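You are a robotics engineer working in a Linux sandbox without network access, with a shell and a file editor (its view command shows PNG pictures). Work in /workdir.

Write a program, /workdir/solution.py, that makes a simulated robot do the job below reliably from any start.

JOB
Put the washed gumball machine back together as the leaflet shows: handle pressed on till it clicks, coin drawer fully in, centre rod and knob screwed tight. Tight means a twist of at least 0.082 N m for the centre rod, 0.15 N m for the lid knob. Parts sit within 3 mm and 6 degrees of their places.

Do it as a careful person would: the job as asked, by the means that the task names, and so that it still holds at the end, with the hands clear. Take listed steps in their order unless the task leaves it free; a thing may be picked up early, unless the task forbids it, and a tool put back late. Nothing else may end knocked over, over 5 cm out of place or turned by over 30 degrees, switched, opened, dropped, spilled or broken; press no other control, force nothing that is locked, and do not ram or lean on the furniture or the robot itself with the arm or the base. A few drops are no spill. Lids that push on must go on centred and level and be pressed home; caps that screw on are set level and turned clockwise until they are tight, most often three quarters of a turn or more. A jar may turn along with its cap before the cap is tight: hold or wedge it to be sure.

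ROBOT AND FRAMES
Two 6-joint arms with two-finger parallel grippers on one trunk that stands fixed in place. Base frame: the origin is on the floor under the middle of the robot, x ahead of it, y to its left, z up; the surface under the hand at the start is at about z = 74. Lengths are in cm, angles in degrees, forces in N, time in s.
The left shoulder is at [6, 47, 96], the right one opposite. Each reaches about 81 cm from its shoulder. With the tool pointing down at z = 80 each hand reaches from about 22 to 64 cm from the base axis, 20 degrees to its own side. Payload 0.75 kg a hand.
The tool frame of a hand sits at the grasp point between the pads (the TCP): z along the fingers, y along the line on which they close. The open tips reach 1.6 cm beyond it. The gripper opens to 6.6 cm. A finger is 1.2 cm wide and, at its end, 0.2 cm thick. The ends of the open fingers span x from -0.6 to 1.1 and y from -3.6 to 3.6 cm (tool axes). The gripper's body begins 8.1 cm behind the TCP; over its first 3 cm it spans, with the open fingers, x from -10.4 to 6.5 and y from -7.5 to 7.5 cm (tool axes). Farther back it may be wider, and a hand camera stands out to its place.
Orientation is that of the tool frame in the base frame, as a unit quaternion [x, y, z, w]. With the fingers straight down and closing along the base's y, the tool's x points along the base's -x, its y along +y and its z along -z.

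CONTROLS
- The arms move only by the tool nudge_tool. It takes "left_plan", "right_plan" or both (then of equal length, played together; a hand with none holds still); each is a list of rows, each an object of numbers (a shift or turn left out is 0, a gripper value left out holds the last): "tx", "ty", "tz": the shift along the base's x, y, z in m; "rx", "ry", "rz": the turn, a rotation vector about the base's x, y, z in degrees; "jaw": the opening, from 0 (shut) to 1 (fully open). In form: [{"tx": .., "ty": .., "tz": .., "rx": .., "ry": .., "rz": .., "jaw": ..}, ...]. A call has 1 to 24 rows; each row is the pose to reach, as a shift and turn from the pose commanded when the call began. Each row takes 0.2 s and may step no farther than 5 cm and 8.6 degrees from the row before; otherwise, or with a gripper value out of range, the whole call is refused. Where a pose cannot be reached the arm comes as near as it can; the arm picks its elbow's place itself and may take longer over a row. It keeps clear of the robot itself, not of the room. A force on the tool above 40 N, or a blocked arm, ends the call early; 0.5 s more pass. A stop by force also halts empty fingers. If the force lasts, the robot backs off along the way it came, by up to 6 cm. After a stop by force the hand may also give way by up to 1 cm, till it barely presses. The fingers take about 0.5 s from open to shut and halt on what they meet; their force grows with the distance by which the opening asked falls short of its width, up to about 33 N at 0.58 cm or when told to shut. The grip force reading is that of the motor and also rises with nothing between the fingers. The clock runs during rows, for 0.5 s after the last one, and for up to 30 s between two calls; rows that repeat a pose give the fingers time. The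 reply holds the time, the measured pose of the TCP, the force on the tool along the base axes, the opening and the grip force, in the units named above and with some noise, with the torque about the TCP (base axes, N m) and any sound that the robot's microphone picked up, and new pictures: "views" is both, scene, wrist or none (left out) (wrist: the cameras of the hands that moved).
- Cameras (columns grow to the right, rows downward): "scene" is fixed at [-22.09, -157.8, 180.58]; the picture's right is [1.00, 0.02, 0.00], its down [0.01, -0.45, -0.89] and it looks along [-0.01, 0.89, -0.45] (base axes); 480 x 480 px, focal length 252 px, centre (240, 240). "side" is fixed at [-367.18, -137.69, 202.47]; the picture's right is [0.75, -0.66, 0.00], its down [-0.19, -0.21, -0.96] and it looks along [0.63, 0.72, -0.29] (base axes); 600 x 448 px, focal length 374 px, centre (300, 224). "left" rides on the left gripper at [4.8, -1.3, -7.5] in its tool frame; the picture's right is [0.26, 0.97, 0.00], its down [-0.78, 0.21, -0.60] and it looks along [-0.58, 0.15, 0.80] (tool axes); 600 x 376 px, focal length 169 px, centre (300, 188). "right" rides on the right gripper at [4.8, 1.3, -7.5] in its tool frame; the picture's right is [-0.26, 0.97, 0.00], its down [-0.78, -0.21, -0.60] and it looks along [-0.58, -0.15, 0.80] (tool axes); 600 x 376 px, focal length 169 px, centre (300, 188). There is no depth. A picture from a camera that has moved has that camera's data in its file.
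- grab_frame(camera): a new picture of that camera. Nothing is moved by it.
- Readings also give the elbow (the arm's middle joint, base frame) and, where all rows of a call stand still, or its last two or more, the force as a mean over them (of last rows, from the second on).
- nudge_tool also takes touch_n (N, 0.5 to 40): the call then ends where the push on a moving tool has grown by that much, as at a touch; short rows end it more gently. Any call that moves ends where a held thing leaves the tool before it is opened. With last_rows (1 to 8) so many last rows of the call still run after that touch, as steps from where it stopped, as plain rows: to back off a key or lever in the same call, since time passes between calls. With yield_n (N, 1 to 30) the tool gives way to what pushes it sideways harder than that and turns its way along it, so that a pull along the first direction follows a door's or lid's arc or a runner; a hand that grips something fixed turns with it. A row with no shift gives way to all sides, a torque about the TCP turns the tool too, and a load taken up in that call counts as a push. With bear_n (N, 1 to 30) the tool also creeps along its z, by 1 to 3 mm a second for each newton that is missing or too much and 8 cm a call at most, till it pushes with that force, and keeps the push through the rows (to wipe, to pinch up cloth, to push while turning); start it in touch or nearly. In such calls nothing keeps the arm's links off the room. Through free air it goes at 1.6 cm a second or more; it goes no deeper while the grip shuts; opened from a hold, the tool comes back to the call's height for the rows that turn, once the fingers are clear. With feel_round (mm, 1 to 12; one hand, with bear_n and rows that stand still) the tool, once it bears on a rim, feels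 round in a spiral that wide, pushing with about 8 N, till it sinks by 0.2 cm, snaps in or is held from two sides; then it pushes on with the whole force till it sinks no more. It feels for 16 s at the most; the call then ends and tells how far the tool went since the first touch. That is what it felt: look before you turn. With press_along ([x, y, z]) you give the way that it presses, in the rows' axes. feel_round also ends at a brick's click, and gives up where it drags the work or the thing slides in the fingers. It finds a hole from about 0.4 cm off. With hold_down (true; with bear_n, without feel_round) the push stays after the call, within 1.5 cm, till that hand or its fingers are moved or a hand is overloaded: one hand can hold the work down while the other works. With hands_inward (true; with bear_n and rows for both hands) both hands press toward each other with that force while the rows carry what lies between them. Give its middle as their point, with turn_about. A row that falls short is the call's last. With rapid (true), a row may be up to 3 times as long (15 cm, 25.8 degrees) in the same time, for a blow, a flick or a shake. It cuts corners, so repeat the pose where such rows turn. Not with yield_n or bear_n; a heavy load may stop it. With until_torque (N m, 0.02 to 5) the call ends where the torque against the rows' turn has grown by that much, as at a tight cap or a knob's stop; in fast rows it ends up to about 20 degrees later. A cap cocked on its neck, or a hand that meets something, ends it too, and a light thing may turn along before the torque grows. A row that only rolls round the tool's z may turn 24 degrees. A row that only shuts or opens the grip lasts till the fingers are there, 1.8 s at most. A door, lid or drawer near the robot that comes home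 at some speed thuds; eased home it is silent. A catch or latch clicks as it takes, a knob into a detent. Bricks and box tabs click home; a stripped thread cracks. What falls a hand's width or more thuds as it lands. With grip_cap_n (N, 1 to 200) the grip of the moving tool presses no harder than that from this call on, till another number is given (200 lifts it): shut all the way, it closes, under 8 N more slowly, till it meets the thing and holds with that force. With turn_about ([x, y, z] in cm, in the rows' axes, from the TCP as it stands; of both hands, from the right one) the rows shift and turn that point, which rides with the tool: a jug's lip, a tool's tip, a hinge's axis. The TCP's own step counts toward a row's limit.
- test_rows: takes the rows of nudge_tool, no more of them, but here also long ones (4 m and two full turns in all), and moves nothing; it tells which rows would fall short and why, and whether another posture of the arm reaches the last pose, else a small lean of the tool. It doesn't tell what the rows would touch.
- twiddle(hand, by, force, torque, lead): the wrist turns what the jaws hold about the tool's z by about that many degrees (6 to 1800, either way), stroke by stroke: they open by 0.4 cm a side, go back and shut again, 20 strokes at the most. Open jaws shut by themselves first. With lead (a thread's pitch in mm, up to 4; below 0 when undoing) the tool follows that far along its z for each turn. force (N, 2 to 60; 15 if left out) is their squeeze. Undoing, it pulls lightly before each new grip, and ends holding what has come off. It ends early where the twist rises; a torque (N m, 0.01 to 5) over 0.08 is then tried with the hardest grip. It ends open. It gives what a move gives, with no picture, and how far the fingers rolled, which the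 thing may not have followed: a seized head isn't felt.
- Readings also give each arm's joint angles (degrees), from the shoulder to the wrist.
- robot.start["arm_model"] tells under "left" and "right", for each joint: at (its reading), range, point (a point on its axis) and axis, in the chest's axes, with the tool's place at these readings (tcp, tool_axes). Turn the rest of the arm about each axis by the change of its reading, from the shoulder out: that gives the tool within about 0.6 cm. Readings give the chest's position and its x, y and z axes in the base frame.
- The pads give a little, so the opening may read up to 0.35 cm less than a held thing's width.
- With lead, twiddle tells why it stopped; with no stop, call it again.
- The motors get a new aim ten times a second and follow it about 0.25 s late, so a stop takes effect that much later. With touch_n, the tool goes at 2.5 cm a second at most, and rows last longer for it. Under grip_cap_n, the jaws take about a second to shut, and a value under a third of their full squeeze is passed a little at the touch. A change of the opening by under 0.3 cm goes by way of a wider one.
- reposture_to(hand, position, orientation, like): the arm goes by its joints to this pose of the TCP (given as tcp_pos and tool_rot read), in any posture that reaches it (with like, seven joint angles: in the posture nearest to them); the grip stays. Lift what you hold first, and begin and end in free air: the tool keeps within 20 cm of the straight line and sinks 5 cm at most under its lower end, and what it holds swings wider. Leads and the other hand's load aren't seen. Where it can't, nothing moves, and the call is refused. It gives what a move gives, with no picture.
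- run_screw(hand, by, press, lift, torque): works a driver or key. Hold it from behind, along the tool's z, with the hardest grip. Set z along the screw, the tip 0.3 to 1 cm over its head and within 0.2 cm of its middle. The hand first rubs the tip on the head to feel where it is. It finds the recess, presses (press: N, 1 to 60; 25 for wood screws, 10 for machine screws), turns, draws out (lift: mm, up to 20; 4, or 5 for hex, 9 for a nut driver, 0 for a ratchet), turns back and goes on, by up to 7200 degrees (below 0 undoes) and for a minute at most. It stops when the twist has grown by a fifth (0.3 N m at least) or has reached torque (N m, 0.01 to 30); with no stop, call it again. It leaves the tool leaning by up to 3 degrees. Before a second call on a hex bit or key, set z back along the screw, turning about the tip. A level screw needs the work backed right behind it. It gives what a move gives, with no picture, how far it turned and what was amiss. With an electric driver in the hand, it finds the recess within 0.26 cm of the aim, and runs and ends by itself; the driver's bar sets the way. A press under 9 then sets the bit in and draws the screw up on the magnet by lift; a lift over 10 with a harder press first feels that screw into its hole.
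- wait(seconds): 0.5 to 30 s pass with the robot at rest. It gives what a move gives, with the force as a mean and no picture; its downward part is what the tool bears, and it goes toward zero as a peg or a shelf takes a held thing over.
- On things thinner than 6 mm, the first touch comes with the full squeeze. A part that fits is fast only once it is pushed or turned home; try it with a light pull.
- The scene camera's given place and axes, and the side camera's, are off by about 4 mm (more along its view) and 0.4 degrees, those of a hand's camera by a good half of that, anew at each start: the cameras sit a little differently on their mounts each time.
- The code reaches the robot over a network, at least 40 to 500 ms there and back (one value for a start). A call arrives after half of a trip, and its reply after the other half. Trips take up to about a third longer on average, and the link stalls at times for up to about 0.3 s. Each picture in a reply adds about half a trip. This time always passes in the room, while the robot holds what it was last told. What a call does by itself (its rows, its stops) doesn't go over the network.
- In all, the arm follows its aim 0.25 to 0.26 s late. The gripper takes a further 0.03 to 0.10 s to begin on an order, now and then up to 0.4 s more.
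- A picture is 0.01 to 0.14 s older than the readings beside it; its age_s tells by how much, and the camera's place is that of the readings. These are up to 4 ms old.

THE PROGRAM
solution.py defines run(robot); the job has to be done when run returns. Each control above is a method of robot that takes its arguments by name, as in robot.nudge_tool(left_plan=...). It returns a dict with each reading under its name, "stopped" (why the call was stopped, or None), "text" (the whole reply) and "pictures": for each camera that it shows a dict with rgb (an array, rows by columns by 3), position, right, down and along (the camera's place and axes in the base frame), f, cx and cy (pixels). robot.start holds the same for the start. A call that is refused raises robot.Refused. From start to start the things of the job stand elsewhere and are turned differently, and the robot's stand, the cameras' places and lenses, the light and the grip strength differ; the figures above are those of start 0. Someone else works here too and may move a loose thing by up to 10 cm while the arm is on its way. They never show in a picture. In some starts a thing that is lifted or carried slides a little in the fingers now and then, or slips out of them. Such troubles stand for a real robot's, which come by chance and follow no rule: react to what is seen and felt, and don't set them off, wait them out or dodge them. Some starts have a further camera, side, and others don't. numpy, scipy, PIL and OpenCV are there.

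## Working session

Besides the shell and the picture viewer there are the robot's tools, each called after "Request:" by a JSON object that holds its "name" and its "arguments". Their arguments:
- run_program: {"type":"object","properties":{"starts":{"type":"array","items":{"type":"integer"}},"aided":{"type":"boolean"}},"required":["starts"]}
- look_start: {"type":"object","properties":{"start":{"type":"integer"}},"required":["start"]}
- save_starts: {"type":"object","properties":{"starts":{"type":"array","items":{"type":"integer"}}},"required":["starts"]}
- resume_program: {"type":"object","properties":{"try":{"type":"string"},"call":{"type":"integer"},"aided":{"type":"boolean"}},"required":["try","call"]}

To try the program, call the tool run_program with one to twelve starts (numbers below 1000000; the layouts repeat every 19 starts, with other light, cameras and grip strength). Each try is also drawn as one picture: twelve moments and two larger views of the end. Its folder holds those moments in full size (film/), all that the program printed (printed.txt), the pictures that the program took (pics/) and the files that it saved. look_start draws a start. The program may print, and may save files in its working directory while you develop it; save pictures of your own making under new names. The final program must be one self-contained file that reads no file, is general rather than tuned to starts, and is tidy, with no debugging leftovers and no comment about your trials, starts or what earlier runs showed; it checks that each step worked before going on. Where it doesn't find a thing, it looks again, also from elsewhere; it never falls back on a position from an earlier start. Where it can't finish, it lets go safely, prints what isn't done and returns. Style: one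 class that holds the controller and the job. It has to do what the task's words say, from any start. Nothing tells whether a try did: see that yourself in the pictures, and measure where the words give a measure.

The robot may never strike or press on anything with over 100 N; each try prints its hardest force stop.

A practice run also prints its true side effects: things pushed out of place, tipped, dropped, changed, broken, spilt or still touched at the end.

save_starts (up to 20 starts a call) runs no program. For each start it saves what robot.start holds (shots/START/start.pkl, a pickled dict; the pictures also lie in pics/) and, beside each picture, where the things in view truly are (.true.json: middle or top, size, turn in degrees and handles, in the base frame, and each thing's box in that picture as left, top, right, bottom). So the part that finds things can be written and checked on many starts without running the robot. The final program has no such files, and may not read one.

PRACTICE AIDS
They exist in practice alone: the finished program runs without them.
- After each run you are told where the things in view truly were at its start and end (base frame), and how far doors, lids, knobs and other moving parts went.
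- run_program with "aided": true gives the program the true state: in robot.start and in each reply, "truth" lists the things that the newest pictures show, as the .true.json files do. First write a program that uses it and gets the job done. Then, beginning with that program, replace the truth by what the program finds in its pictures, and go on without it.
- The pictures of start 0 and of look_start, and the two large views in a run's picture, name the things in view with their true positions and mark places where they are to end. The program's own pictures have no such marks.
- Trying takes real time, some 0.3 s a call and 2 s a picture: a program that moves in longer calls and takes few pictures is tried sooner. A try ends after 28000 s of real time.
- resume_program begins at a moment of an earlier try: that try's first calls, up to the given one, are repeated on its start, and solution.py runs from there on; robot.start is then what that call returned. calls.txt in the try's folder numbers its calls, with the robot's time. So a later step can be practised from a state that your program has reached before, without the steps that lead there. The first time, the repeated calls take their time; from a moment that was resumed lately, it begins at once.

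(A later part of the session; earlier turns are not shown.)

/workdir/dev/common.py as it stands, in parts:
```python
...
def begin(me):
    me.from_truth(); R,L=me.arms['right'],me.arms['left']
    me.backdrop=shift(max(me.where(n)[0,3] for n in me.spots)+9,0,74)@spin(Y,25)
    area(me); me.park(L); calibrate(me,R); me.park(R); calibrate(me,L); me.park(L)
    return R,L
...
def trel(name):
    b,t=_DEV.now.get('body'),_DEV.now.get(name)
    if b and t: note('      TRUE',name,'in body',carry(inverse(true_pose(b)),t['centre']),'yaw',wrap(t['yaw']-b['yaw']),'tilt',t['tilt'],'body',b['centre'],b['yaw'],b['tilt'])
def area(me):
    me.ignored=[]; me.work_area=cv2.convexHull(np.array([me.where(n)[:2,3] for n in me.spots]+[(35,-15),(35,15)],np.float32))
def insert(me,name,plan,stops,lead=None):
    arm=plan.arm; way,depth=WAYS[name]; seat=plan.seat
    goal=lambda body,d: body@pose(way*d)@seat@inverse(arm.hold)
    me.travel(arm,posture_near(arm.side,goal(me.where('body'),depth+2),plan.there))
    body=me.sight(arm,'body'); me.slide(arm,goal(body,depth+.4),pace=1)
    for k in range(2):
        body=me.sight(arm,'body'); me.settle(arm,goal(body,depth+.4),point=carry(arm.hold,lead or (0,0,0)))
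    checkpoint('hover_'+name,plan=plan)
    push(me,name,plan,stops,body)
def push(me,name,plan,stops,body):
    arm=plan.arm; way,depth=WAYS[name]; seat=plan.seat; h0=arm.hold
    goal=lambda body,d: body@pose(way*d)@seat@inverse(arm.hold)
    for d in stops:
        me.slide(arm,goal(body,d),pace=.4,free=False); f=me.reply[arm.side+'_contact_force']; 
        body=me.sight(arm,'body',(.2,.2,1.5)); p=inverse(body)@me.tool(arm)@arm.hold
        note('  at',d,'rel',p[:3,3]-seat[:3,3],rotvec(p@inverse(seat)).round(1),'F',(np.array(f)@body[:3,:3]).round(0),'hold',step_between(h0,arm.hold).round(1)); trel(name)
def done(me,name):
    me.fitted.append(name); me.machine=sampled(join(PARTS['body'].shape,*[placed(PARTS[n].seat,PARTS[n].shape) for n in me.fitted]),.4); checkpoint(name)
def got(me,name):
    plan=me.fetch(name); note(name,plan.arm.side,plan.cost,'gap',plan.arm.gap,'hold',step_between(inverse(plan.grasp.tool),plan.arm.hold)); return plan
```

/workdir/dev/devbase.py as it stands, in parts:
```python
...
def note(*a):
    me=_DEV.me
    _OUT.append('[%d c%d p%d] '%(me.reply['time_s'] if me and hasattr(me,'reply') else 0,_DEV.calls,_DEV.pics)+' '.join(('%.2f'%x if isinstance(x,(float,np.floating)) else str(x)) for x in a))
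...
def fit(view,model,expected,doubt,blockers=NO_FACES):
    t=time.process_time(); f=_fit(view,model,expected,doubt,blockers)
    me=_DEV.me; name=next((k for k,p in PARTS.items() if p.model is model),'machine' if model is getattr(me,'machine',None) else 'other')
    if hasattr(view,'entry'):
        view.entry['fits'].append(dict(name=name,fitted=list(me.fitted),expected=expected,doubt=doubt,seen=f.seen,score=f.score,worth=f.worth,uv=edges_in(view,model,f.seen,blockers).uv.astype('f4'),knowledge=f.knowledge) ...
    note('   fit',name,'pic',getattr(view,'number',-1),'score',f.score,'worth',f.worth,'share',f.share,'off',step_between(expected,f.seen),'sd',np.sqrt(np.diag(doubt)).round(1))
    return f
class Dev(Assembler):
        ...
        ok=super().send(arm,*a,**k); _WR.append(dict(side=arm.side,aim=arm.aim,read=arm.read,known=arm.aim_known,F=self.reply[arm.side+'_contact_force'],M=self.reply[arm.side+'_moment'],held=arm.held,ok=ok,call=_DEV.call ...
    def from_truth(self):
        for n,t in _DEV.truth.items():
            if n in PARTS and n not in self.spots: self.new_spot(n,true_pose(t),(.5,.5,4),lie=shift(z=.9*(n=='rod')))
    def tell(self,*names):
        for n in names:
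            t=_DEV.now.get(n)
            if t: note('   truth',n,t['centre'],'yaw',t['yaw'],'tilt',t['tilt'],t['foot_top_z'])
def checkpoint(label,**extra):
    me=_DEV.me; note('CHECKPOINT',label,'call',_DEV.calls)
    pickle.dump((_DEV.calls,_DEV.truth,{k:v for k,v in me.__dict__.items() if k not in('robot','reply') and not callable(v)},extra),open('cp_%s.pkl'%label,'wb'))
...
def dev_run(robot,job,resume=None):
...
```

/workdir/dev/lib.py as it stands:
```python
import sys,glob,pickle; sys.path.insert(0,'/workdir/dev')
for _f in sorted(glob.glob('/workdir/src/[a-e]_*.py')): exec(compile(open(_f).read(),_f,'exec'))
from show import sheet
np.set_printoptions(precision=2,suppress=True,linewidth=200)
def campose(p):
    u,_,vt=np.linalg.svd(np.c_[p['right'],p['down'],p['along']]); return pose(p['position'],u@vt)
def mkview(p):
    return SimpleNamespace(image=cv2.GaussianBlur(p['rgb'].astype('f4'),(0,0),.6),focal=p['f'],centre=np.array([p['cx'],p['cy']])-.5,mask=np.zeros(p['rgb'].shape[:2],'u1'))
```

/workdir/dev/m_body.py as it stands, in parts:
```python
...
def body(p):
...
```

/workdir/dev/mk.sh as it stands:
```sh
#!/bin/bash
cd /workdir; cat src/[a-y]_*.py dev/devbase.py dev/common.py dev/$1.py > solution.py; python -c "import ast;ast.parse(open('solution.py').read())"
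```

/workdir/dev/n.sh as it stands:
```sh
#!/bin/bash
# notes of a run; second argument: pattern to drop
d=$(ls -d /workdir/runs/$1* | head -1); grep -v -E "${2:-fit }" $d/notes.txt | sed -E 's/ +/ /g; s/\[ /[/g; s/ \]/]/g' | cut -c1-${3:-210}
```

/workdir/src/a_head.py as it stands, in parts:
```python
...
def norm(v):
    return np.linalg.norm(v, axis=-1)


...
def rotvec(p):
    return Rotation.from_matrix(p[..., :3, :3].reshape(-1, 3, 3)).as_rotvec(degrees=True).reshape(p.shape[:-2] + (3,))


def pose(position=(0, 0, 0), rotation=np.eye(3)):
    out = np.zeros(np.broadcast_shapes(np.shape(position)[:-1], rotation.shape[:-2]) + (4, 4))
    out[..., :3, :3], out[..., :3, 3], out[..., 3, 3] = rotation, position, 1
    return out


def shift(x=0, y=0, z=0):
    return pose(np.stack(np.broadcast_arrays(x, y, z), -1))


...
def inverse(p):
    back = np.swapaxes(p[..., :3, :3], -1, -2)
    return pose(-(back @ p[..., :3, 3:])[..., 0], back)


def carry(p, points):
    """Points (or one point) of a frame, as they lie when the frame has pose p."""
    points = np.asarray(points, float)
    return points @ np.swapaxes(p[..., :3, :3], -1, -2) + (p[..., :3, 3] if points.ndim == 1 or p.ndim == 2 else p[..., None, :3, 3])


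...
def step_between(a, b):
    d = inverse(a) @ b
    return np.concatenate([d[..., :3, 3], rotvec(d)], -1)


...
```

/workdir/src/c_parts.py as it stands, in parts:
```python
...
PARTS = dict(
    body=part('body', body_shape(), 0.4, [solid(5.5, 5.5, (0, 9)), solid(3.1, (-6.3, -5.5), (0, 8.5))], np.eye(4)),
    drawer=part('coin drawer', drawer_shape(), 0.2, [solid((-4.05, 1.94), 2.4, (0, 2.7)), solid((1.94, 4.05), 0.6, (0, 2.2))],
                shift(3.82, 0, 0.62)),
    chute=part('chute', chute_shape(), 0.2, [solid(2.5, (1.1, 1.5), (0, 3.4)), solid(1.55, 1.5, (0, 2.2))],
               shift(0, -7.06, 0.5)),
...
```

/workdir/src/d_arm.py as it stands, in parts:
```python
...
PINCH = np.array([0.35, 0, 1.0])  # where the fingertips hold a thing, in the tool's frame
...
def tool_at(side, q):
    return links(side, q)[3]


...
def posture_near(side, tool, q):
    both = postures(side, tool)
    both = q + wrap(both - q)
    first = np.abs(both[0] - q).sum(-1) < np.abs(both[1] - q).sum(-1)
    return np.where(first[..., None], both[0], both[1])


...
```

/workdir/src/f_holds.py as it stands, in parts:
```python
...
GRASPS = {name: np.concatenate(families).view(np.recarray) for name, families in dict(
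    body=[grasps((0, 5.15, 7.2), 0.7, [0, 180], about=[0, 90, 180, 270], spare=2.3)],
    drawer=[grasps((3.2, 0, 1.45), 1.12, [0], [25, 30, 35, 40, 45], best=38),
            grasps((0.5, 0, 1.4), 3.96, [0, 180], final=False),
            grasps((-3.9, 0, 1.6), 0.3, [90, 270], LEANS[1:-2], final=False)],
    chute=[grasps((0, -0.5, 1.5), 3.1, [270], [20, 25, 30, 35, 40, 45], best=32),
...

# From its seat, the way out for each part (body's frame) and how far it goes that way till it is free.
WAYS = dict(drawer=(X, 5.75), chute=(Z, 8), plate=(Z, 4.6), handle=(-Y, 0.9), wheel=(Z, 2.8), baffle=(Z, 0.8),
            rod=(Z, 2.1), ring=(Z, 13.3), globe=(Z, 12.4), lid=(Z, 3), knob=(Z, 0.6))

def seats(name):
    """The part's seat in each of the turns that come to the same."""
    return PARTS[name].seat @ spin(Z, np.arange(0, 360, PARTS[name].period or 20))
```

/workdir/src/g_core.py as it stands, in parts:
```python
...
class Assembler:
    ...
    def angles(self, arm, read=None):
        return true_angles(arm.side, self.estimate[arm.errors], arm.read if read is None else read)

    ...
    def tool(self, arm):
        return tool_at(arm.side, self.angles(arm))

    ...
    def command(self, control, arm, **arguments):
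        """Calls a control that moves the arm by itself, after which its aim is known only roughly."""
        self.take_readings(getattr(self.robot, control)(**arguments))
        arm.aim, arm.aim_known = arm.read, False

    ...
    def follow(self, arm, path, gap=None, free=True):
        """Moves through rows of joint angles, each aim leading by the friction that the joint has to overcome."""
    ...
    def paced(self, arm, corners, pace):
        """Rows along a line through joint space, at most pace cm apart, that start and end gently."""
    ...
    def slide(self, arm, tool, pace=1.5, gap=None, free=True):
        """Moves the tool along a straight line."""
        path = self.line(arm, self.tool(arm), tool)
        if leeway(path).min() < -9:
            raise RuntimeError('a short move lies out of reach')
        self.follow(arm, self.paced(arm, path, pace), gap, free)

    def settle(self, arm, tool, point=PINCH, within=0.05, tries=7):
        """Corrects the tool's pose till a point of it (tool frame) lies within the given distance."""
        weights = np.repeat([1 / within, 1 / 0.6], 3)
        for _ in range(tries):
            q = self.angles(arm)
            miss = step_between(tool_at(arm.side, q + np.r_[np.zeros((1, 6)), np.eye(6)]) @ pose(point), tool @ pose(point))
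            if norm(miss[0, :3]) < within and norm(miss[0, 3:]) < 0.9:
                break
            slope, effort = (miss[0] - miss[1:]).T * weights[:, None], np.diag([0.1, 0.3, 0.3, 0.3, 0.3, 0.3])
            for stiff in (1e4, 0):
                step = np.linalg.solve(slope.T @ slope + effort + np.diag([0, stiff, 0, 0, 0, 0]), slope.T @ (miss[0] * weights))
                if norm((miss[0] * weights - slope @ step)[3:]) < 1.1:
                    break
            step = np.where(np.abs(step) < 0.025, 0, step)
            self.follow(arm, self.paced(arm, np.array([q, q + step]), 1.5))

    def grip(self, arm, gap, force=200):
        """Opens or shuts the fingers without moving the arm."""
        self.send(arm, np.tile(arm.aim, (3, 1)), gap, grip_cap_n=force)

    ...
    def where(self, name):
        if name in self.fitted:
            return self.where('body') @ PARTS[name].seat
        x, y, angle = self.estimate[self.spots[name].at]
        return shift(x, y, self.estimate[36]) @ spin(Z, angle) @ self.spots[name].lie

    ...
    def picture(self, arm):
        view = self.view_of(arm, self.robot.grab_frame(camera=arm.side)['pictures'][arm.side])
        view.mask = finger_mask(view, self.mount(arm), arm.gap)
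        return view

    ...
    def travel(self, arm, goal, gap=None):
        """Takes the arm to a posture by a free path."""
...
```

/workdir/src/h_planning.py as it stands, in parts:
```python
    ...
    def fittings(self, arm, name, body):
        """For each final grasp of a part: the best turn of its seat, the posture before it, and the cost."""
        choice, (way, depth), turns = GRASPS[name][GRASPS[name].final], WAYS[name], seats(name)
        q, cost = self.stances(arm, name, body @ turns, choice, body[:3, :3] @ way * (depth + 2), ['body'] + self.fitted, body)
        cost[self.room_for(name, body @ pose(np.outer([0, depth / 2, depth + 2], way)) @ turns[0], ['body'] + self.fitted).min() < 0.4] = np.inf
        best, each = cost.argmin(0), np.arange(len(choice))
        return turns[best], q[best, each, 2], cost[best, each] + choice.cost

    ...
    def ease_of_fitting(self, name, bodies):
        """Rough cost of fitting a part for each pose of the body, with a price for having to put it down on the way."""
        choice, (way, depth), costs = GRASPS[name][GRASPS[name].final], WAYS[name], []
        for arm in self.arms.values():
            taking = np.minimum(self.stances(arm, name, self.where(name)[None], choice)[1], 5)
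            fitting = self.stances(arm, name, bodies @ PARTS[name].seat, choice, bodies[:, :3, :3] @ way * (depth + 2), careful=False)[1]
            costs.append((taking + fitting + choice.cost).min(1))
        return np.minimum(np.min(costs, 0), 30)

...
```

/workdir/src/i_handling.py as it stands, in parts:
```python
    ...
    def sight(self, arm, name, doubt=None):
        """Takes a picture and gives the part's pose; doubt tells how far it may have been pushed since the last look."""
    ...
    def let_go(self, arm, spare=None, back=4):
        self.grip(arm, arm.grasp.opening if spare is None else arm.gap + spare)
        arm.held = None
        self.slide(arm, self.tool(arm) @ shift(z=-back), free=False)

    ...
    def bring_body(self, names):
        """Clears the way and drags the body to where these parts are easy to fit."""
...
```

View /tmp/a.png

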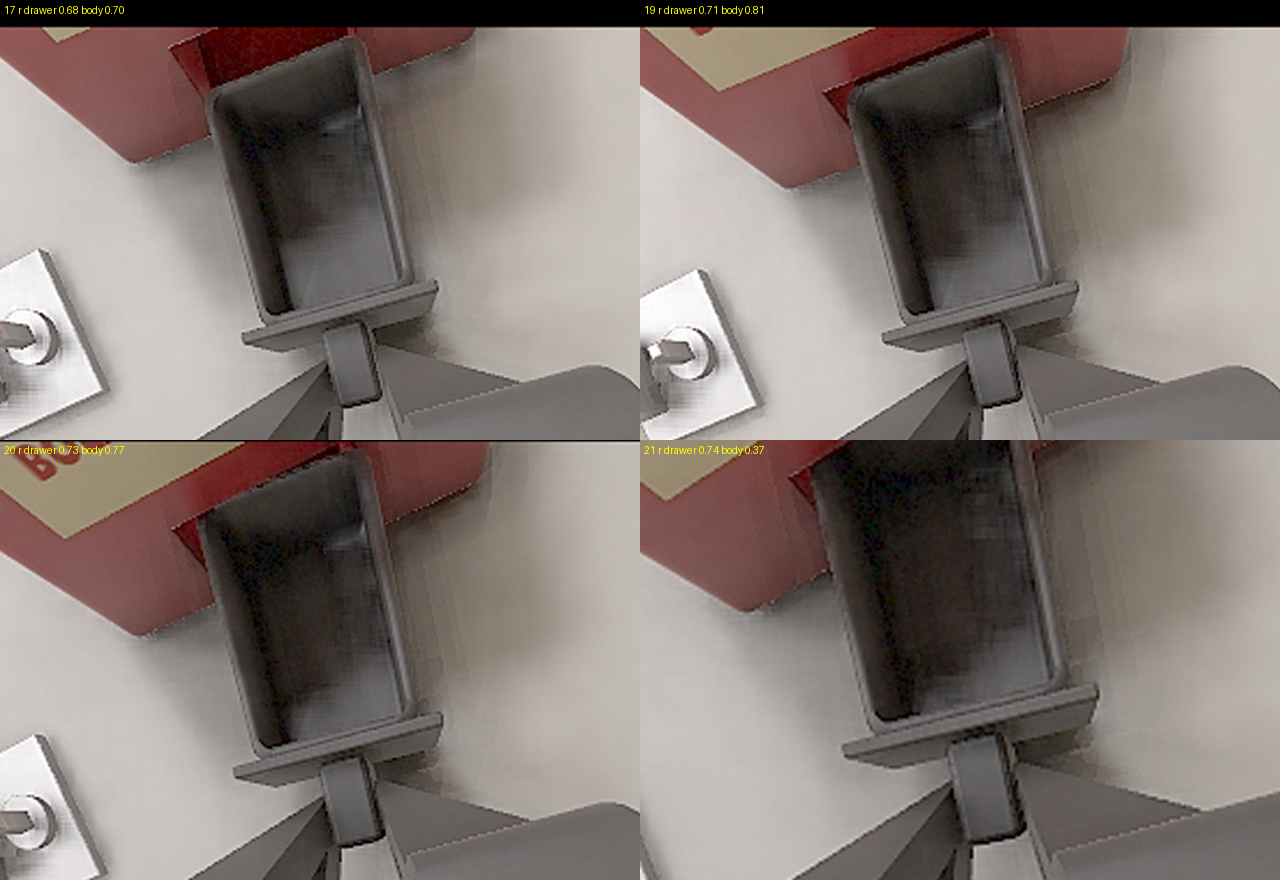

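```bash
cd /workdir && python - <<'E'
p='src/f_holds.py'; s=open(p).read()
a=s.index("# From its seat, the way out"); b=s.index("def seats(")
s=s[:a]+'''
def entry(way, depth, nose=(0, 0, 0), play=(0.1, 0.1, 0.1), lean=(0, 0, 0)):
    """From its seat a part comes out along way (body's frame) and is free after depth. Its nose (own frame) goes in
    first and has about this play in the body's axes; lean is how far it is best aimed toward a face that guides it."""
    return SimpleNamespace(way=way, depth=depth, nose=nose, play=np.array(play) * (1 - np.abs(way)), lean=np.array(lean))


ENTRIES = dict(
    drawer=entry(X, 5.73, (-4, 0, 1), (0, 0.12, 0.07), (0, 0, 0.03)),
    chute=entry(Z, 8, (0, 1.3, 0), (0.1, 0.06, 0)),
    plate=entry(Z, 4.6, (0, -2.4, 0.2), (0.1, 0.06, 0)),
    handle=entry(-Y, 0.9, play=(0.06, 0, 0.06)),
    wheel=entry(Z, 2.8, play=(0.12, 0.12, 0)), baffle=entry(Z, 0.8), rod=entry(Z, 2.1),
    ring=entry(Z, 13.3), globe=entry(Z, 12.4), lid=entry(Z, 3), knob=entry(Z, 0.6))


'''+s[b:]
open(p,'w').write(s)
p='src/h_planning.py'; s=open(p).read()
s=s.replace("choice, (way, depth), turns = GRASPS[name][GRASPS[name].final], WAYS[name], seats(name)","choice, way, depth, turns = GRASPS[name][GRASPS[name].final], ENTRIES[name].way, ENTRIES[name].depth, seats(name)")
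s=s.replace("choice, (way, depth), costs = GRASPS[name][GRASPS[name].final], WAYS[name], []","choice, way, depth, costs = GRASPS[name][GRASPS[name].final], ENTRIES[name].way, ENTRIES[name].depth, []")
open(p,'w').write(s)
p='dev/common.py'; s=open(p).read()
a=s.index("def insert("); b=s.index("def done(")
s=s[:a]+'''def push(me,fit,stops):
    arm=fit.arm; h0=arm.hold
    for d in stops:
        me.slide(arm,me.aimed(fit,d),pace=.4,free=False); f=me.reply[arm.side+'_contact_force']; 
        me.review(fit); p=inverse(fit.body)@me.tool(arm)@arm.hold
        note('  at',d,'rel',p[:3,3]-fit.seat[:3,3],rotvec(p@inverse(fit.seat)).round(1),'F',(np.array(f)@fit.body[:3,:3]).round(0),'hold',step_between(h0,arm.hold).round(1)); trel(arm.held)
'''+s[b:]
open(p,'w').write(s)
p='dev/devbase.py'; s=open(p).read()
s=s.replace("    def from_truth(self):","""    def offset(self,fit):
        o=super().offset(fit); note('     offset',sys._getframe(1).f_code.co_name,o,rotvec(inverse(fit.body)@self.tool(fit.arm)@fit.arm.hold@inverse(fit.seat)).round(1),(np.array(self.reply[fit.arm.side+'_contact_force'])@fit.body[:3,:3]).round(0)); return o
    def from_truth(self):""")
open(p,'w').write(s)
E
cat > src/j_fitting.py <<'E'

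    # ------------------------------------------------------------ putting parts in

    def aimed(self, fit, out, aside=0):
        """The tool's pose that has the held part this far out of its seat."""
        return fit.body @ pose(ENTRIES[fit.arm.held].way * out + aside) @ fit.seat @ inverse(fit.arm.hold)

    def offset(self, fit):
        """Where the held part's nose is from its place in the seat, in the body's axes."""
        nose = ENTRIES[fit.arm.held].nose
        return carry(inverse(fit.body) @ self.tool(fit.arm) @ fit.arm.hold, nose) - carry(fit.seat, nose)

    def review(self, fit, doubt=(0.15, 0.15, 1.2)):
        fit.body = self.sight(fit.arm, 'body', doubt)

    def present(self, fit):
        """Brings the held part up to its entry."""
        arm, depth = fit.arm, ENTRIES[fit.arm.held].depth
        fit.body = self.where('body')
        self.travel(arm, posture_near(arm.side, self.aimed(fit, depth + 2), fit.there))
        self.review(fit, None)
        self.slide(arm, self.aimed(fit, depth + 0.6), pace=1)
        self.review(fit, None)

    def enter(self, fit, depth=None, reach=0.55):
        """Tries the entry with short, light pushes, each a little aside of the last, till the part goes in."""
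        arm, door = fit.arm, ENTRIES[fit.arm.held]
        depth = door.depth if depth is None else depth
        for attempt in range(30):
            a, b = 0.42 * max(attempt - 1, 0) ** 0.6 * np.array([np.cos(2.4 * attempt), np.sin(2.4 * attempt)])
            aside = door.lean + door.play * (a * np.roll(door.way, 1) + b * np.roll(door.way, 2))
            self.settle(arm, self.aimed(fit, depth + 0.18, aside), carry(arm.hold, door.nose), loose=fit.body[:3, :3] @ door.way)
            self.offset(fit)
            self.slide(arm, self.aimed(fit, depth - reach, aside), pace=0.2, free=False)
            if self.offset(fit) @ door.way < depth - 0.4 * reach:
                self.review(fit)
                if self.offset(fit) @ door.way < depth - 0.4 * reach:
                    return
            self.slide(arm, self.aimed(fit, depth + 0.5, aside), pace=0.5, free=False)
            self.review(fit)
        raise RuntimeError('the %s does not go in' % PARTS[arm.held].title)
E
python - <<'E'
p='/workdir/src/g_core.py'; s=open(p).read()
a=s.index("    def settle(self"); b=s.index("    def grip(self")
s=s[:a]+'''    def settle(self, arm, tool, point=PINCH, within=0.05, tries=6, loose=np.zeros(3)):
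        """Corrects the tool's pose till a point of it (tool frame) lies within the given distance; more along loose."""
        loose = loose @ tool[:3, :3]
        weights = np.diag(np.repeat([1 / within, 1 / 0.7], 3))
        weights[:3, :3] -= np.outer(loose, loose) * (1 / within - 1 / 0.12)
        for _ in range(tries):
            q = self.angles(arm)
            miss = step_between(tool_at(arm.side, q + np.r_[np.zeros((1, 6)), np.eye(6)]) @ pose(point), tool @ pose(point)) @ weights
            if norm(miss[0, :3]) < 1 and norm(miss[0, 3:]) < 1.3:
                break
            slope, effort = (miss[0] - miss[1:]).T, np.diag([0.1, 0.3, 0.3, 0.3, 0.3, 0.3])
            for stiff in (1e4, 0):
                step = np.linalg.solve(slope.T @ slope + effort + np.diag([0, stiff, 0, 0, 0, 0]), slope.T @ miss[0])
                if norm((miss[0] - slope @ step)[3:]) < 0.9:
                    break
            step = np.where(np.abs(step) < 0.025, 0, step)
            self.follow(arm, self.paced(arm, np.array([q, q + step]), 1.5))

'''+s[b:]
open(p,'w').write(s)
E
cat > dev/x4.py <<'E'
def job(me):
    plan=_DEV.extra['plan']; plan.arm=me.arms[plan.arm.side]; me.review(plan,None)
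    me.enter(plan); push(me,plan,[4,2.5,1,0,-.4])
    me.let_go(plan.arm); me.picture(plan.arm); trel('drawer'); done(me,'drawer')
    me.bring_body(['chute','plate','handle']); me.tell('body')
    plan=got(me,'chute'); me.present(plan); checkpoint('hchute',plan=plan); me.enter(plan); push(me,plan,[6,4,2,.5,-.2])
    me.let_go(plan.arm); me.picture(plan.arm); trel('chute'); done(me,'chute')
def run(robot): dev_run(robot,job,'016*/cp_hover_drawer')
E
dev/mk.sh x4
```

```text
(no output)
```

Request:
{"name": "resume_program", "arguments": {"try": "016_start5", "call": 66, "aided": true}}

```text
start 5: the program ran to its end; ended at 156 s after 1 calls; force stops 1, the hardest at 40 N; side effects: none; picture: runs/017_start5/film.png
truly, at the start (base frame, cm): gumball machine body middle [45.8, -15.0, 78.5], turned -55.0 degrees; coin drawer middle [40.5, -33.9, 75.3], turned -99.0 degrees; gumball chute middle [60.3, 17.6, 75.7], turned 134.0 degrees; coin plate middle [33.2, -20.6, 74.8], turned 99.0 degrees; dispensing wheel middle [42.2, 6.5, 75.0], turned -4.0 degrees; baffle plate middle [69.2, -45.0, 74.7], turned 177.0 degrees; globe ring middle [51.3, 34.2, 74.8], turned 179.0 degrees; gumball globe middle [57.5, 5.9, 79.0], turned 173.0 degrees; globe lid middle [36.5, 20.6, 75.1], turned -120.0 degrees; turning handle middle [39.0, -43.3, 75.2], turned -104.0 degrees; centre rod middle [66.4, -22.1, 81.9], turned -74.0 degrees; lid knob middle [52.5, -48.3, 74.9], turned 160.0 degrees
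truly, at the end (base frame, cm): gumball machine body middle [44.5, -12.6, 78.5], turned -79.0 degrees; coin drawer middle [40.5, -33.9, 75.3], turned -99.0 degrees; gumball chute middle [60.3, 17.6, 75.7], turned 134.0 degrees; coin plate middle [33.2, -20.6, 74.8], turned 99.0 degrees; dispensing wheel middle [42.2, 6.5, 75.0], turned -4.0 degrees; baffle plate middle [69.2, -45.0, 74.7], turned 177.0 degrees; globe ring middle [51.3, 34.2, 74.8], turned 179.0 degrees; gumball globe middle [57.5, 5.9, 79.0], turned 173.0 degrees; globe lid middle [36.5, 20.6, 75.1], turned -120.0 degrees; turning handle middle [39.2, -43.4, 75.4], turned -104.0 degrees; centre rod middle [66.4, -22.1, 81.9], turned -74.0 degrees; lid knob middle [52.5, -48.3, 74.9], turned 160.0 degrees; rod rest middle [66.4, -22.1, 75.5], turned -74.0 degrees; folded teal t-shirt middle [42.1, 54.0, 77.1], turned -89.0 degrees; folded teal t-shirt middle [42.0, 53.2, 75.0], turned -91.0 degrees
EXC RuntimeError('the coin drawer is not in the hand as it was')
```

```bash
cd /workdir && cat > dev/sc.sh <<'E'
#!/bin/bash
grep " fit " $(ls -d /workdir/runs/$1* | head -1)/notes.txt | awk '{printf "%s%s:%s ", substr($5,1,2),$7,substr($9,3)}'; echo
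E
chmod +x dev/sc.sh; dev/n.sh 017 | cut -d' ' -f2-; dev/sc.sh 017
```

```text
c67 p1] EXC sight:1353 < review:1460 < job:1594 < dev_run:1556 RuntimeError('the coin drawer is not in the hand as it was')
c67 p1] real 2.95 cpu 2.45
dr0:09 
```

```bash
cd /workdir && cat > dev/x4.py <<'E'
def job(me):
    R,L=begin(me); me.from_truth(); area(me)
    if me.where('body')[0,3]>40:
        me.bring_body(['drawer']); me.tell('body')
        plan=got(me,'drawer'); me.present(plan); me.enter(plan); push(me,plan,[4,2.5,1,0,-.4])
        me.let_go(plan.arm); me.picture(plan.arm); trel('drawer'); done(me,'drawer')
        me.bring_body(['chute','plate','handle']); me.tell('body')
        plan=got(me,'chute'); me.present(plan); me.enter(plan); push(me,plan,[6,4,2,.5,-.2])
        me.let_go(plan.arm); me.picture(plan.arm); trel('chute'); done(me,'chute')
        plan=got(me,'plate'); me.present(plan); me.enter(plan); push(me,plan,[3,1.5,.4,-.2])
        me.let_go(plan.arm,.4); me.picture(plan.arm); trel('plate'); done(me,'plate')
        plan=got(me,'handle'); me.present(plan); me.enter(plan); push(me,plan,[0,-.4,-.8,-1.2])
        me.let_go(plan.arm); me.picture(plan.arm); trel('handle'); done(me,'handle')
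    else:
        me.bring_body(['wheel']); me.tell('body')
        plan=got(me,'wheel'); me.present(plan); me.enter(plan,reach=.5); me.enter(plan,2.0); push(me,plan,[.5,-.2])
        me.let_go(plan.arm); me.picture(plan.arm); trel('wheel'); done(me,'wheel')
        plan=got(me,'baffle'); me.present(plan); me.enter(plan); push(me,plan,[-.2])
        me.let_go(plan.arm); me.picture(plan.arm); trel('baffle'); done(me,'baffle')
        plan=got(me,'rod'); arm=plan.arm; note(arm.hold); me.present(plan); me.enter(plan); push(me,plan,[1,.6,.3])
        for k in range(3):
            me.command('twiddle',arm,hand=arm.side,by=360,force=20,torque=.12,lead=1.0); note(me.reply['text'][:0],arm.gap,(inverse(plan.body)@me.tool(arm))[:3,3]); me.picture(arm); trel('rod')
        arm.held=None; me.slide(arm,me.tool(arm)@shift(z=-6)); me.picture(arm); trel('rod')
def run(robot): dev_run(robot,job)
E
dev/mk.sh x4
```

```text
(no output)
```

Request:
{"name": "run_program", "arguments": {"starts": [5,4], "aided": true}}

```text
start 5: the program ran to its end; ended at 625 s after 333 calls; force stops 2, the hardest at 40 N; side effects: gum handle is still touched; picture: runs/018_start5/film.png
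truly, at the start (base frame, cm): gumball machine body middle [45.8, -15.0, 78.5], turned -55.0 degrees; coin drawer middle [40.5, -33.9, 75.3], turned -99.0 degrees; gumball chute middle [60.3, 17.6, 75.7], turned 134.0 degrees; coin plate middle [33.2, -20.6, 74.8], turned 99.0 degrees; dispensing wheel middle [42.2, 6.5, 75.0], turned -4.0 degrees; baffle plate middle [69.2, -45.0, 74.7], turned 177.0 degrees; globe ring middle [51.3, 34.2, 74.8], turned 179.0 degrees; gumball globe middle [57.5, 5.9, 79.0], turned 173.0 degrees; globe lid middle [36.5, 20.6, 75.1], turned -120.0 degrees; turning handle middle [39.0, -43.3, 75.2], turned -104.0 degrees; centre rod middle [66.4, -22.1, 81.9], turned -74.0 degrees; lid knob middle [52.5, -48.3, 74.9], turned 160.0 degrees
truly, at the end (base frame, cm): gumball machine body middle [43.8, -10.7, 78.5], turned -90.0 degrees; coin drawer middle [44.2, -14.6, 75.9], turned -90.0 degrees; gumball chute middle [35.8, -10.4, 75.1], turned -89.0 degrees; coin plate middle [37.8, -10.7, 77.5], turned -90.0 degrees; dispensing wheel middle [42.2, 6.5, 75.0], turned -4.0 degrees; baffle plate middle [69.2, -45.0, 74.7], turned 177.0 degrees; globe ring middle [51.3, 34.2, 74.8], turned 179.0 degrees; gumball globe middle [57.5, 5.9, 79.0], turned 173.0 degrees; globe lid middle [36.5, 20.6, 75.1], turned -120.0 degrees; turning handle middle [38.9, -43.6, 78.3], turned -104.0 degrees; centre rod middle [66.4, -22.1, 81.9], turned -74.0 degrees; lid knob middle [52.5, -48.3, 74.9], turned 160.0 degrees; rod rest middle [66.4, -22.1, 75.5], turned -74.0 degrees; folded teal t-shirt middle [42.1, 54.0, 77.1], turned -89.0 degrees; folded teal t-shirt middle [42.0, 53.2, 75.0], turned -91.0 degrees
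EXC RuntimeError('no free way for the right arm')

start 4: the program ran to its end; ended at 423 s after 145 calls; force stops 1, the hardest at 40 N; side effects: gum rod is still touched; gum baffle does not stay where it was left; gum wheel does not stay where it was left; gum body does not stay where it was left; gum rod does not stay where it was left; picture: runs/018_start4/film.png
truly, at the start (base frame, cm): gumball machine body middle [27.2, 0.5, 78.5], turned -161.0 degrees; coin drawer middle [33.1, 16.5, 75.3], turned 70.0 degrees; gumball chute middle [44.2, 41.3, 75.7], turned 118.0 degrees; coin plate middle [34.4, -26.1, 74.8], turned 55.0 degrees; dispensing wheel middle [38.9, 55.2, 75.0], turned -83.0 degrees; baffle plate middle [52.8, -27.8, 74.7], turned 163.0 degrees; globe ring middle [65.7, 36.8, 74.8], turned -76.0 degrees; gumball globe middle [48.2, 23.5, 79.0], turned 57.0 degrees; globe lid middle [30.5, 38.3, 75.1], turned -163.0 degrees; turning handle middle [42.7, 2.9, 75.2], turned 167.0 degrees; centre rod middle [40.3, -16.9, 81.9], turned -69.0 degrees; lid knob middle [47.6, -16.9, 74.9], turned -110.0 degrees; rod rest middle [40.3, -16.9, 75.5], turned -69.0 degrees; leaflet middle [78.4, 6.1, 87.3], turned -86.0 degrees
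truly, at the end (base frame, cm): gumball machine body middle [30.1, -3.1, 80.9], turned -176.0 degrees; coin plate middle [34.4, -26.1, 74.8], turned 55.0 degrees; dispensing wheel middle [30.3, -3.6, 83.6], turned 64.0 degrees; baffle plate middle [30.3, -3.5, 85.3], turned -177.0 degrees; globe ring middle [65.7, 36.8, 74.8], turned -76.0 degrees; gumball globe middle [48.2, 23.5, 79.0], turned 57.0 degrees; globe lid middle [30.5, 38.3, 75.1], turned -163.0 degrees; turning handle middle [42.7, 2.9, 75.2], turned 167.0 degrees; centre rod middle [30.7, -3.5, 91.5], turned 63.0 degrees; lid knob middle [47.6, -16.9, 74.9], turned -110.0 degrees; rod rest middle [40.2, -17.0, 75.5], turned -69.0 degrees
```

```bash
cd /workdir && for s in 5 4; do dev/n.sh 018_start$s 'fit |CHECK' | cut -d' ' -f3- | sed 's/ body \[.*//'; dev/sc.sh 018_start$s; done
```

```text
p13] truth
p16] drawer right 1.27 gap 1.09 hold [-0.14 -0.13 0.01 -0.65 -0.59 -0.31]
p18] offset enter [5.93 0.08 0.08] [0.1 0. -0.4] [2. -7. -1.]
p18] offset enter [5.71 0.07 -0.08] [-0.4 -0.1 -0.3] [6. -5. -0.]
p19] offset enter [5.84 -0.02 0.02] [0.4 0.5 0.1] [-2. -3. -2.]
p19] offset enter [5.74 0.19 -0.15] [0.1 -0.2 -0.3] [5. 2. -1.]
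p20] offset enter [5.92 -0. 0.01] [0.2 0. 0.] [1. -3. 0.]
p20] offset enter [5.75 0.06 -0.27] [-0.2 -0.3 -0.3] [5. -2. -1.]
p21] offset enter [5.89 0.14 0.13] [0.1 0.2 -0.1] [0. -5. -1.]
p21] offset enter [5.75 0.18 -0.21] [-0. -0.3 -0.2] [7. -2. -1.]
p22] offset enter [5.83 -0.12 0.05] [-0.2 0.1 0.1] [0. -3. -3.]
p22] offset enter [5.74 -0.07 -0.21] [-0.3 -0.3 0.1] [6. -1. 1.]
p23] offset enter [5.94 0.11 -0.03] [0.3 -0.2 -0.3] [1. 1. -1.]
p23] offset enter [5.73 0.14 -0.27] [-0.1 -0.5 -0.1] [6. -4. 0.]
p24] offset enter [5.88 -0.01 0.08] [-0.2 0.2 0.4] [-1. -2. -2.]
p24] offset enter [5.71 0.46 0.06] [0.4 -0.2 -0.5] [5. 2. -2.]
p25] offset enter [5.89 -0.03 0.] [0.3 -0.1 -0.5] [-0. -1. -1.]
p25] offset enter [5.68 -0.13 -0.32] [-0.1 -0.3 0.1] [6. -6. -0.]
p26] offset enter [5.88 0.17 0.08] [0.2 -0.1 -0.2] [-1. 1. -1.]
p26] offset enter [5.74 0.15 -0.23] [-0.1 -0.5 -0.1] [6. -2. -0.]
p27] offset enter [5.89 -0.09 0.1] [-0.1 0.3 0.3] [-2. 7. -2.]
p27] offset enter [5.72 0.07 0.04] [0.2 -0.2 -0.2] [3. 7. -0.]
p28] offset enter [5.94 0.07 -0.1] [0.1 -0.1 -0.] [-1. 3. -3.]
p28] offset enter [5.76 0.2 -0.2] [0.2 -0.3 0.1] [4. 3. 0.]
p29] offset enter [5.93 0.07 0.18] [-0.1 0.4 0.2] [-0. -3. -2.]
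p29] offset enter [5.72 0.17 -0.04] [-0.3 -0.3 -0.2] [5. 1. -3.]
p30] offset enter [5.9 -0.21 -0.04] [-0.1 -0.2 0.2] [0. -4. -1.]
p30] offset enter [5.72 -0.09 -0.2] [-0.1 -0.4 0.2] [4. 5. -2.]
p31] offset enter [5.9 0.06 0.01] [-0.2 -0. 0.2] [3. -10. -2.]
p31] offset enter [5.73 0.39 -0.12] [-0.2 -0.2 -0.1] [5. -0. -1.]
p32] offset enter [5.89 -0.16 0.17] [-0.3 0.2 0.1] [-1. -0. -1.]
p32] offset enter [5.28 -0.12 0.02] [-0.3 -0.2 0.] [-0. 4. -4.]
p33] offset enter [5.2 -0.22 -0.21] [-0.4 -1.3 0.3] [-0. 4. -4.]
p34] at 4 rel [3.94 -0.11 -0.15] [0.1 -0.5 1.3] F [0. -4. -4.] hold [0. -0. -0. -0.1 -0.3 -0.]
p34] TRUE drawer in
p35] at 2.50 rel [2.56 -0.23 -0.28] [-0. -0.3 0.5] F [0. 0. -2.] hold [-0. -0. -0.1 -0.2 -0.4 0.]
p35] TRUE drawer in
p36] at 1 rel [1.13 -0.26 -0.23] [0.1 0.1 -0.] F [2. -5. -4.] hold [0. 0. -0. 0.1 0.1 -0.1]
p36] TRUE drawer in
p37] at 0 rel [0.14 -0.24 -0.12] [0. -0.2 0.1] F [3. -8. -4.] hold [0. 0.1 0. 0.5 0.3 -0.4]
p37] TRUE drawer in
p38] at -0.40 rel [-0.1 -0.22 -0.01] [-0.2 -0.1 -0.1] F [6. -14. -1.] hold [0. 0.1 0.1 0.6 0.5 -0.6]
p38] TRUE drawer in
p39] TRUE drawer in
p39] truth
p57] chute right 0.91 gap 3.10 hold [-0.19 -0.04 -0.14 0.53 0.66 -0.17]
p59] offset enter [-0.2 0.04 8.47] [0.4 0.3 0.4] [-3. 2. 5.]
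p59] offset enter [-0.18 -0.15 7.4] [0.1 -0.1 0.6] [4. -5. 1.]
p60] offset enter [-0.15 -0.01 7.63] [4.1 -0.1 0.8] [4. -5. 1.]
p61] at 6 rel [-0.41 -0.16 7.21] [2. 0.5 -0.4] F [10. -14. 18.] hold [0. 0.1 -0.1 1.5 -0.3 -0.3]
p61] TRUE chute in
p62] at 4 rel [-0.91 -0.17 5.59] [-2. 2.4 -0.4] F [9. -15. 20.] hold [0. 0.3 -0.1 -1.5 -0.2 0.2]
p62] TRUE chute in
p63] at 2 rel [-0.96 0.22 4.03] [3.7 2.3 -0.6] F [2. -10. 22.] hold [0. 0.6 0.1 1.3 -0.1 0.5]
p63] TRUE chute in
p63] <nudge_tool> stopped in row 7 (right hand): the force on the tool passed its limit at 40 N ; the commanded pose is now the measured one
p64] at 0.50 rel [-1.03 0.57 3.93] [9.9 2.8 -0.6] F [6. -4. 2.] hold [-0. 1. 0. 8.2 0.1 1.8]
p64] TRUE chute in
p64] <nudge_tool> stopped in row 10 (right hand): the force on the tool passed its limit at 40 N ; the commanded pose is now the measured one
p65] at -0.20 rel [-1.05 0.32 3.82] [5.9 3.3 -0.4] F [-4. 1. 3.] hold [0. 1. -0. 8.2 -0.1 2.8]
p65] TRUE chute in
p66] TRUE chute in
p74] plate right 1.08 gap 2.91 hold [0.16 -0.14 -0.19 -0.32 0.51 -0.37]
p76] offset enter [-0.15 0.05 5.03] [0.2 0.7 0.3] [4. -0. 3.]
p76] offset enter [-0.29 0.34 4.99] [1.1 0.6 0.2] [1. -4. 11.]
p77] offset enter [0. -0.1 4.72] [-0. -0.5 -0.] [0. -2. -2.]
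p77] offset enter [0.03 0.02 3.79] [-0.2 0.1 -0.1] [-4. 4. -4.]
p78] offset enter [0.04 -0.02 3.75] [-0.4 -0.1 0.3] [-4. 4. -4.]
p79] at 3 rel [-0.06 -0.03 2.93] [-0.2 -0.2 0.6] F [-6. 2. -3.] hold [-0. -0. 0. 0. 0.2 0.]
p79] TRUE plate in
p80] at 1.50 rel [-0.06 -0.1 1.56] [0.8 -0.9 0.5] F [-1. -0. -0.] hold [-0. 0. 0. 1. 0.3 0.2]
p80] TRUE plate in
p81] at 0.40 rel [-0.03 -0.27 0.39] [2.1 -0.4 0.3] F [-4. -0. -1.] hold [-0. 0.1 0.1 2.8 0.3 0.2]
p81] TRUE plate in
p82] at -0.20 rel [-0.02 -0.2 -0.34] [1.3 -0.7 0.2] F [-7. -4. -1.] hold [-0. 0.1 0. 4.4 0.2 0.6]
p82] TRUE plate in
p83] TRUE plate in
p86] handle right 1.48 gap 3.68 hold [0.18 0.06 0.05 -0.15 -1.66 0.31]
p86] EXC route:1077 < travel:1084 < present:1466 < job:1604 < dev_run:1556 RuntimeError('no free way for the right arm')
p86] real 519.29 cpu 75.44
ot-1:87 ot-1:88 bo0:81 bo1:78 bo2:77 bo3:81 bo4:76 bo5:71 bo6:75 bo7:79 bo8:77 bo9:73 bo10:75 bo11:72 bo12:80 dr13:71 dr14:70 dr15:80 dr16:72 bo16:76 dr17:67 bo17:73 dr18:69 bo18:71 dr19:71 bo19:74 dr20:70 bo20:79 dr21:69 bo21:76 dr22:69 bo22:77 dr23:69 bo23:75 dr24:69 bo24:75 dr25:71 bo25:77 dr26:70 bo26:76 dr27:69 bo27:74 dr28:69 bo28:77 dr29:70 bo29:75 dr30:69 bo30:78 dr31:70 bo31:77 dr32:72 bo32:78 dr33:72 bo33:74 dr34:71 bo34:68 dr35:67 bo35:74 dr36:62 bo36:66 dr37:71 bo37:66 ch39:67 ch40:65 ch41:86 ch42:88 ch43:71 ch44:67 ch45:69 ch46:84 ch47:78 ch48:67 ch49:71 ch50:73 ch51:77 ch52:74 ch53:74 ch54:71 ch55:73 ch56:74 ch57:70 ma57:76 ch58:71 ma58:74 ch59:41 ma59:66 ch60:53 ma60:66 ch61:59 ma61:63 ch62:40 ma62:54 ch63:54 ma63:56 ch64:55 ma64:54 pl66:77 pl67:79 pl68:80 pl69:74 pl70:77 pl71:83 pl72:81 pl73:82 pl74:65 ma74:64 pl75:59 ma75:66 pl76:73 ma76:59 pl77:70 ma77:68 pl78:69 ma78:64 pl79:69 ma79:54 pl80:61 ma80:52 pl81:64 ma81:54 ha83:95 ha84:94 ha85:90 
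p13] truth
p16] wheel left 0.51 gap 2.66 hold [-0.03 0.01 -0. -0.29 0.02 0.09]
p18] offset enter [-0.04 0.05 3.] [0.5 0.2 -0.] [-3. 9. -0.]
p18] offset enter [-0.05 -0.02 2.26] [0. 0.1 0.2] [-2. 7. -0.]
p19] offset enter [-0.03 -0.05 2.25] [0.1 0.5 0.3] [-2. 7. -0.]
p19] offset enter [-0.07 0.03 2.22] [0.4 0.3 -0.1] [3. -5. -2.]
p19] offset enter [-0.05 -0.04 1.19] [-0.3 -0.2 -0.] [-0. -0. -3.]
p20] offset enter [-0.01 -0.03 1.17] [-0.4 -0.4 0.1] [-0. -0. -3.]
p21] at 0.50 rel [0.02 0.05 0.23] [0.2 0.1 -0.2] F [-1. 1. -4.] hold [-0. -0. -0. -0.2 0.2 -0.1]
p21] TRUE wheel in
p22] at -0.20 rel [-0.01 0.07 0.05] [0.3 -0.1 0.] F [4. -13. -3.] hold [0. 0. -0. -0.2 0.3 -0.]
p22] TRUE wheel in
p23] TRUE wheel in
p26] baffle right 0.35 gap 2.11 hold [-0.19 0. 0.01 0.52 -0.12 -0.29]
p28] offset enter [-0.04 0.03 1.01] [-0.3 0.1 -0.1] [0. -0. -4.]
p28] offset enter [0.01 -0.01 0.38] [-0.1 -0.1 0.1] [6. 10. -4.]
p29] offset enter [-0.03 -0.03 0.35] [-0.6 0.3 0.1] [6. 10. -4.]
p30] at -0.20 rel [-0.02 -0.08 0.15] [-0.4 0. -0.1] F [4. 7. 0.] hold [-0. 0. -0. -0.2 -0.1 0.]
p30] TRUE baffle in
p31] TRUE baffle in
p34] rod right 0.12 gap 1.11 hold [0.33 0.23 -0. 0.43 -0.66 -0.95]
p34] [[0.86 0.51 -0.01 0.75]
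-0.86 0. -0.03]
-0.01 -1. 11.]
0. 0. 1.]]
p36] offset enter [-0. 0.01 2.31] [0.3 -0. 0.] [3. 5. -4.]
p36] offset enter [0.02 0.07 1.49] [0.1 -0. -0.] [2. 4. -6.]
p37] offset enter [0.06 0. 1.57] [-0.3 -0.4 -0.3] [2. 4. -6.]
p38] at 1 rel [0.02 0.03 1.17] [-0.1 0. -0.2] F [-2. -4. -1.] hold [0. 0. 0. 0. -0.1 -0.]
p38] TRUE rod in
p39] at 0.60 rel [0.11 0.02 0.63] [-0.1 0. 0.2] F [-1. -2. -0.] hold [0. -0. 0. -0.1 -0.1 -0.]
p39] TRUE rod in
p40] at 0.30 rel [-0.22 0.07 0.61] [-0.1 -0.1 -0.4] F [-2. -0. -0.] hold [0. -0.1 0. -0.4 0. -0.2]
p40] TRUE rod in
p40] <twiddle> fingers rolled: 242.0 / strokes: 4
p40] 6.62 [-0.31 0.08 18.4]
p41] TRUE rod in
p41] <twiddle> stopped: the force on the tool changed by as much as was asked; the commanded pose is now the measured one / fingers rolled: 2.0 / strokes: 2
p41] 6.62 [-0.14 0.09 21.01]
p42] TRUE rod in
p42] <twiddle> fingers rolled: 3.0 / strokes: 3 / stopped: the arm has no room for the strokes
p42] 0.46 [-0.05 0.18 21.06]
p43] TRUE rod in
p43] <nudge_tool> right hand out of reach, approached as far as the arm can: row 5 (row 5: joint 6 at its end (1 is at the shoulder); short by 1.3 cm and 1.0 degrees) / stopped in row 6 (right hand): 
p44] TRUE rod in
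p44] real 316.09 cpu 33.16
ot-1:87 ot-1:86 bo0:74 bo1:55 bo2:58 bo3:80 bo4:75 bo5:66 bo6:66 bo7:65 bo8:77 bo9:76 bo10:71 bo11:72 bo12:77 wh13:95 wh14:89 wh15:86 wh16:87 bo16:75 wh17:88 bo17:75 wh18:89 bo18:72 wh19:89 bo19:79 wh20:87 bo20:73 wh21:85 bo21:72 ba23:69 ba24:63 ba25:67 ba26:62 ma26:82 ba27:65 ma27:78 ba28:64 ma28:80 ba29:64 ma29:81 ro31:61 ro32:65 ro33:69 ro34:68 ma34:65 ro35:65 ma35:63 ro36:70 ma36:59 ro37:70 ma37:59 ro38:71 ma38:59 ro39:64 ma39:70 
```

```bash
cd /workdir && for s in 5 4; do grep TRUE runs/018_start$s/notes.txt | sed -E 's/ +/ /g; s/\[ /[/g; s/TRUE //; s/in body //' | cut -d' ' -f3-11 | awk '{printf "%s; ", $0}'; echo; done; python dev/pics.py '018_start5' 58 59 60 64 82 85 cols=3 zoom=all gamma=.8 w=520 h=400
```

```text
p34] drawer [7.91 0.06 2. ] yaw 1.00 tilt; p35] drawer [6.61 -0.02 2. ] yaw 0.00 tilt; p36] drawer [5.11 0.01 2. ] yaw 0.00 tilt; p37] drawer [4.11 0.03 2. ] yaw 0.00 tilt; p38] drawer [3.91 0.03 2. ] yaw 0.00 tilt; p39] drawer [3.91 0.03 1.9 ] yaw 0.00 tilt; p61] chute [-0.13 -7.6 9.7 ] yaw 0.00 tilt; p62] chute [-0.43 -7.69 8.9 ] yaw 0.00 tilt; p63] chute [-0.43 -7.79 8.5 ] yaw 2.00 tilt; p64] chute [-0.43 -7.79 8.5 ] yaw 2.00 tilt; p65] chute [-0.4 -7.8 8.6] yaw 2.00 tilt 46; p66] chute [-0.4 -7.8 8.6] yaw 2.00 tilt 46; p79] plate [-0. -6.3 9.2] yaw 0.00 tilt 88; p80] plate [-0. -6.3 7.8] yaw 0.00 tilt 89; p81] plate [-0. -6.3 6.6] yaw 0.00 tilt 89; p82] plate [-0. -6.3 5.8] yaw 0.00 tilt 89; p83] plate [-0. -6.4 3.5] yaw 0.00 tilt 90; 
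p21] wheel [0.02 -0. 7.3 ] yaw -120.00 tilt; p22] wheel [0.03 0.1 7.2 ] yaw -120.00 tilt; p23] wheel [-0.07 0.1 7.2 ] yaw -120.00 tilt; p30] baffle [0.12 -0.01 9. ] yaw 0.00 tilt; p31] baffle [0.12 -0.01 8.9 ] yaw 0.00 tilt; p38] rod [0.22 -0.01 15.7 ] yaw 120.00 tilt; p39] rod [0.32 -0.02 15.2 ] yaw 121.00 tilt; p40] rod [0.02 -0. 15.1 ] yaw 121.00 tilt; p41] rod [0.03 -0. 15.1 ] yaw -120.00 tilt; p42] rod [0.03 -0. 15.1 ] yaw -121.00 tilt; p43] rod [-0.07 0.01 15.1 ] yaw -121.00 tilt; p44] rod [-0.57 0.04 15.4 ] yaw -121.00 tilt; 
```

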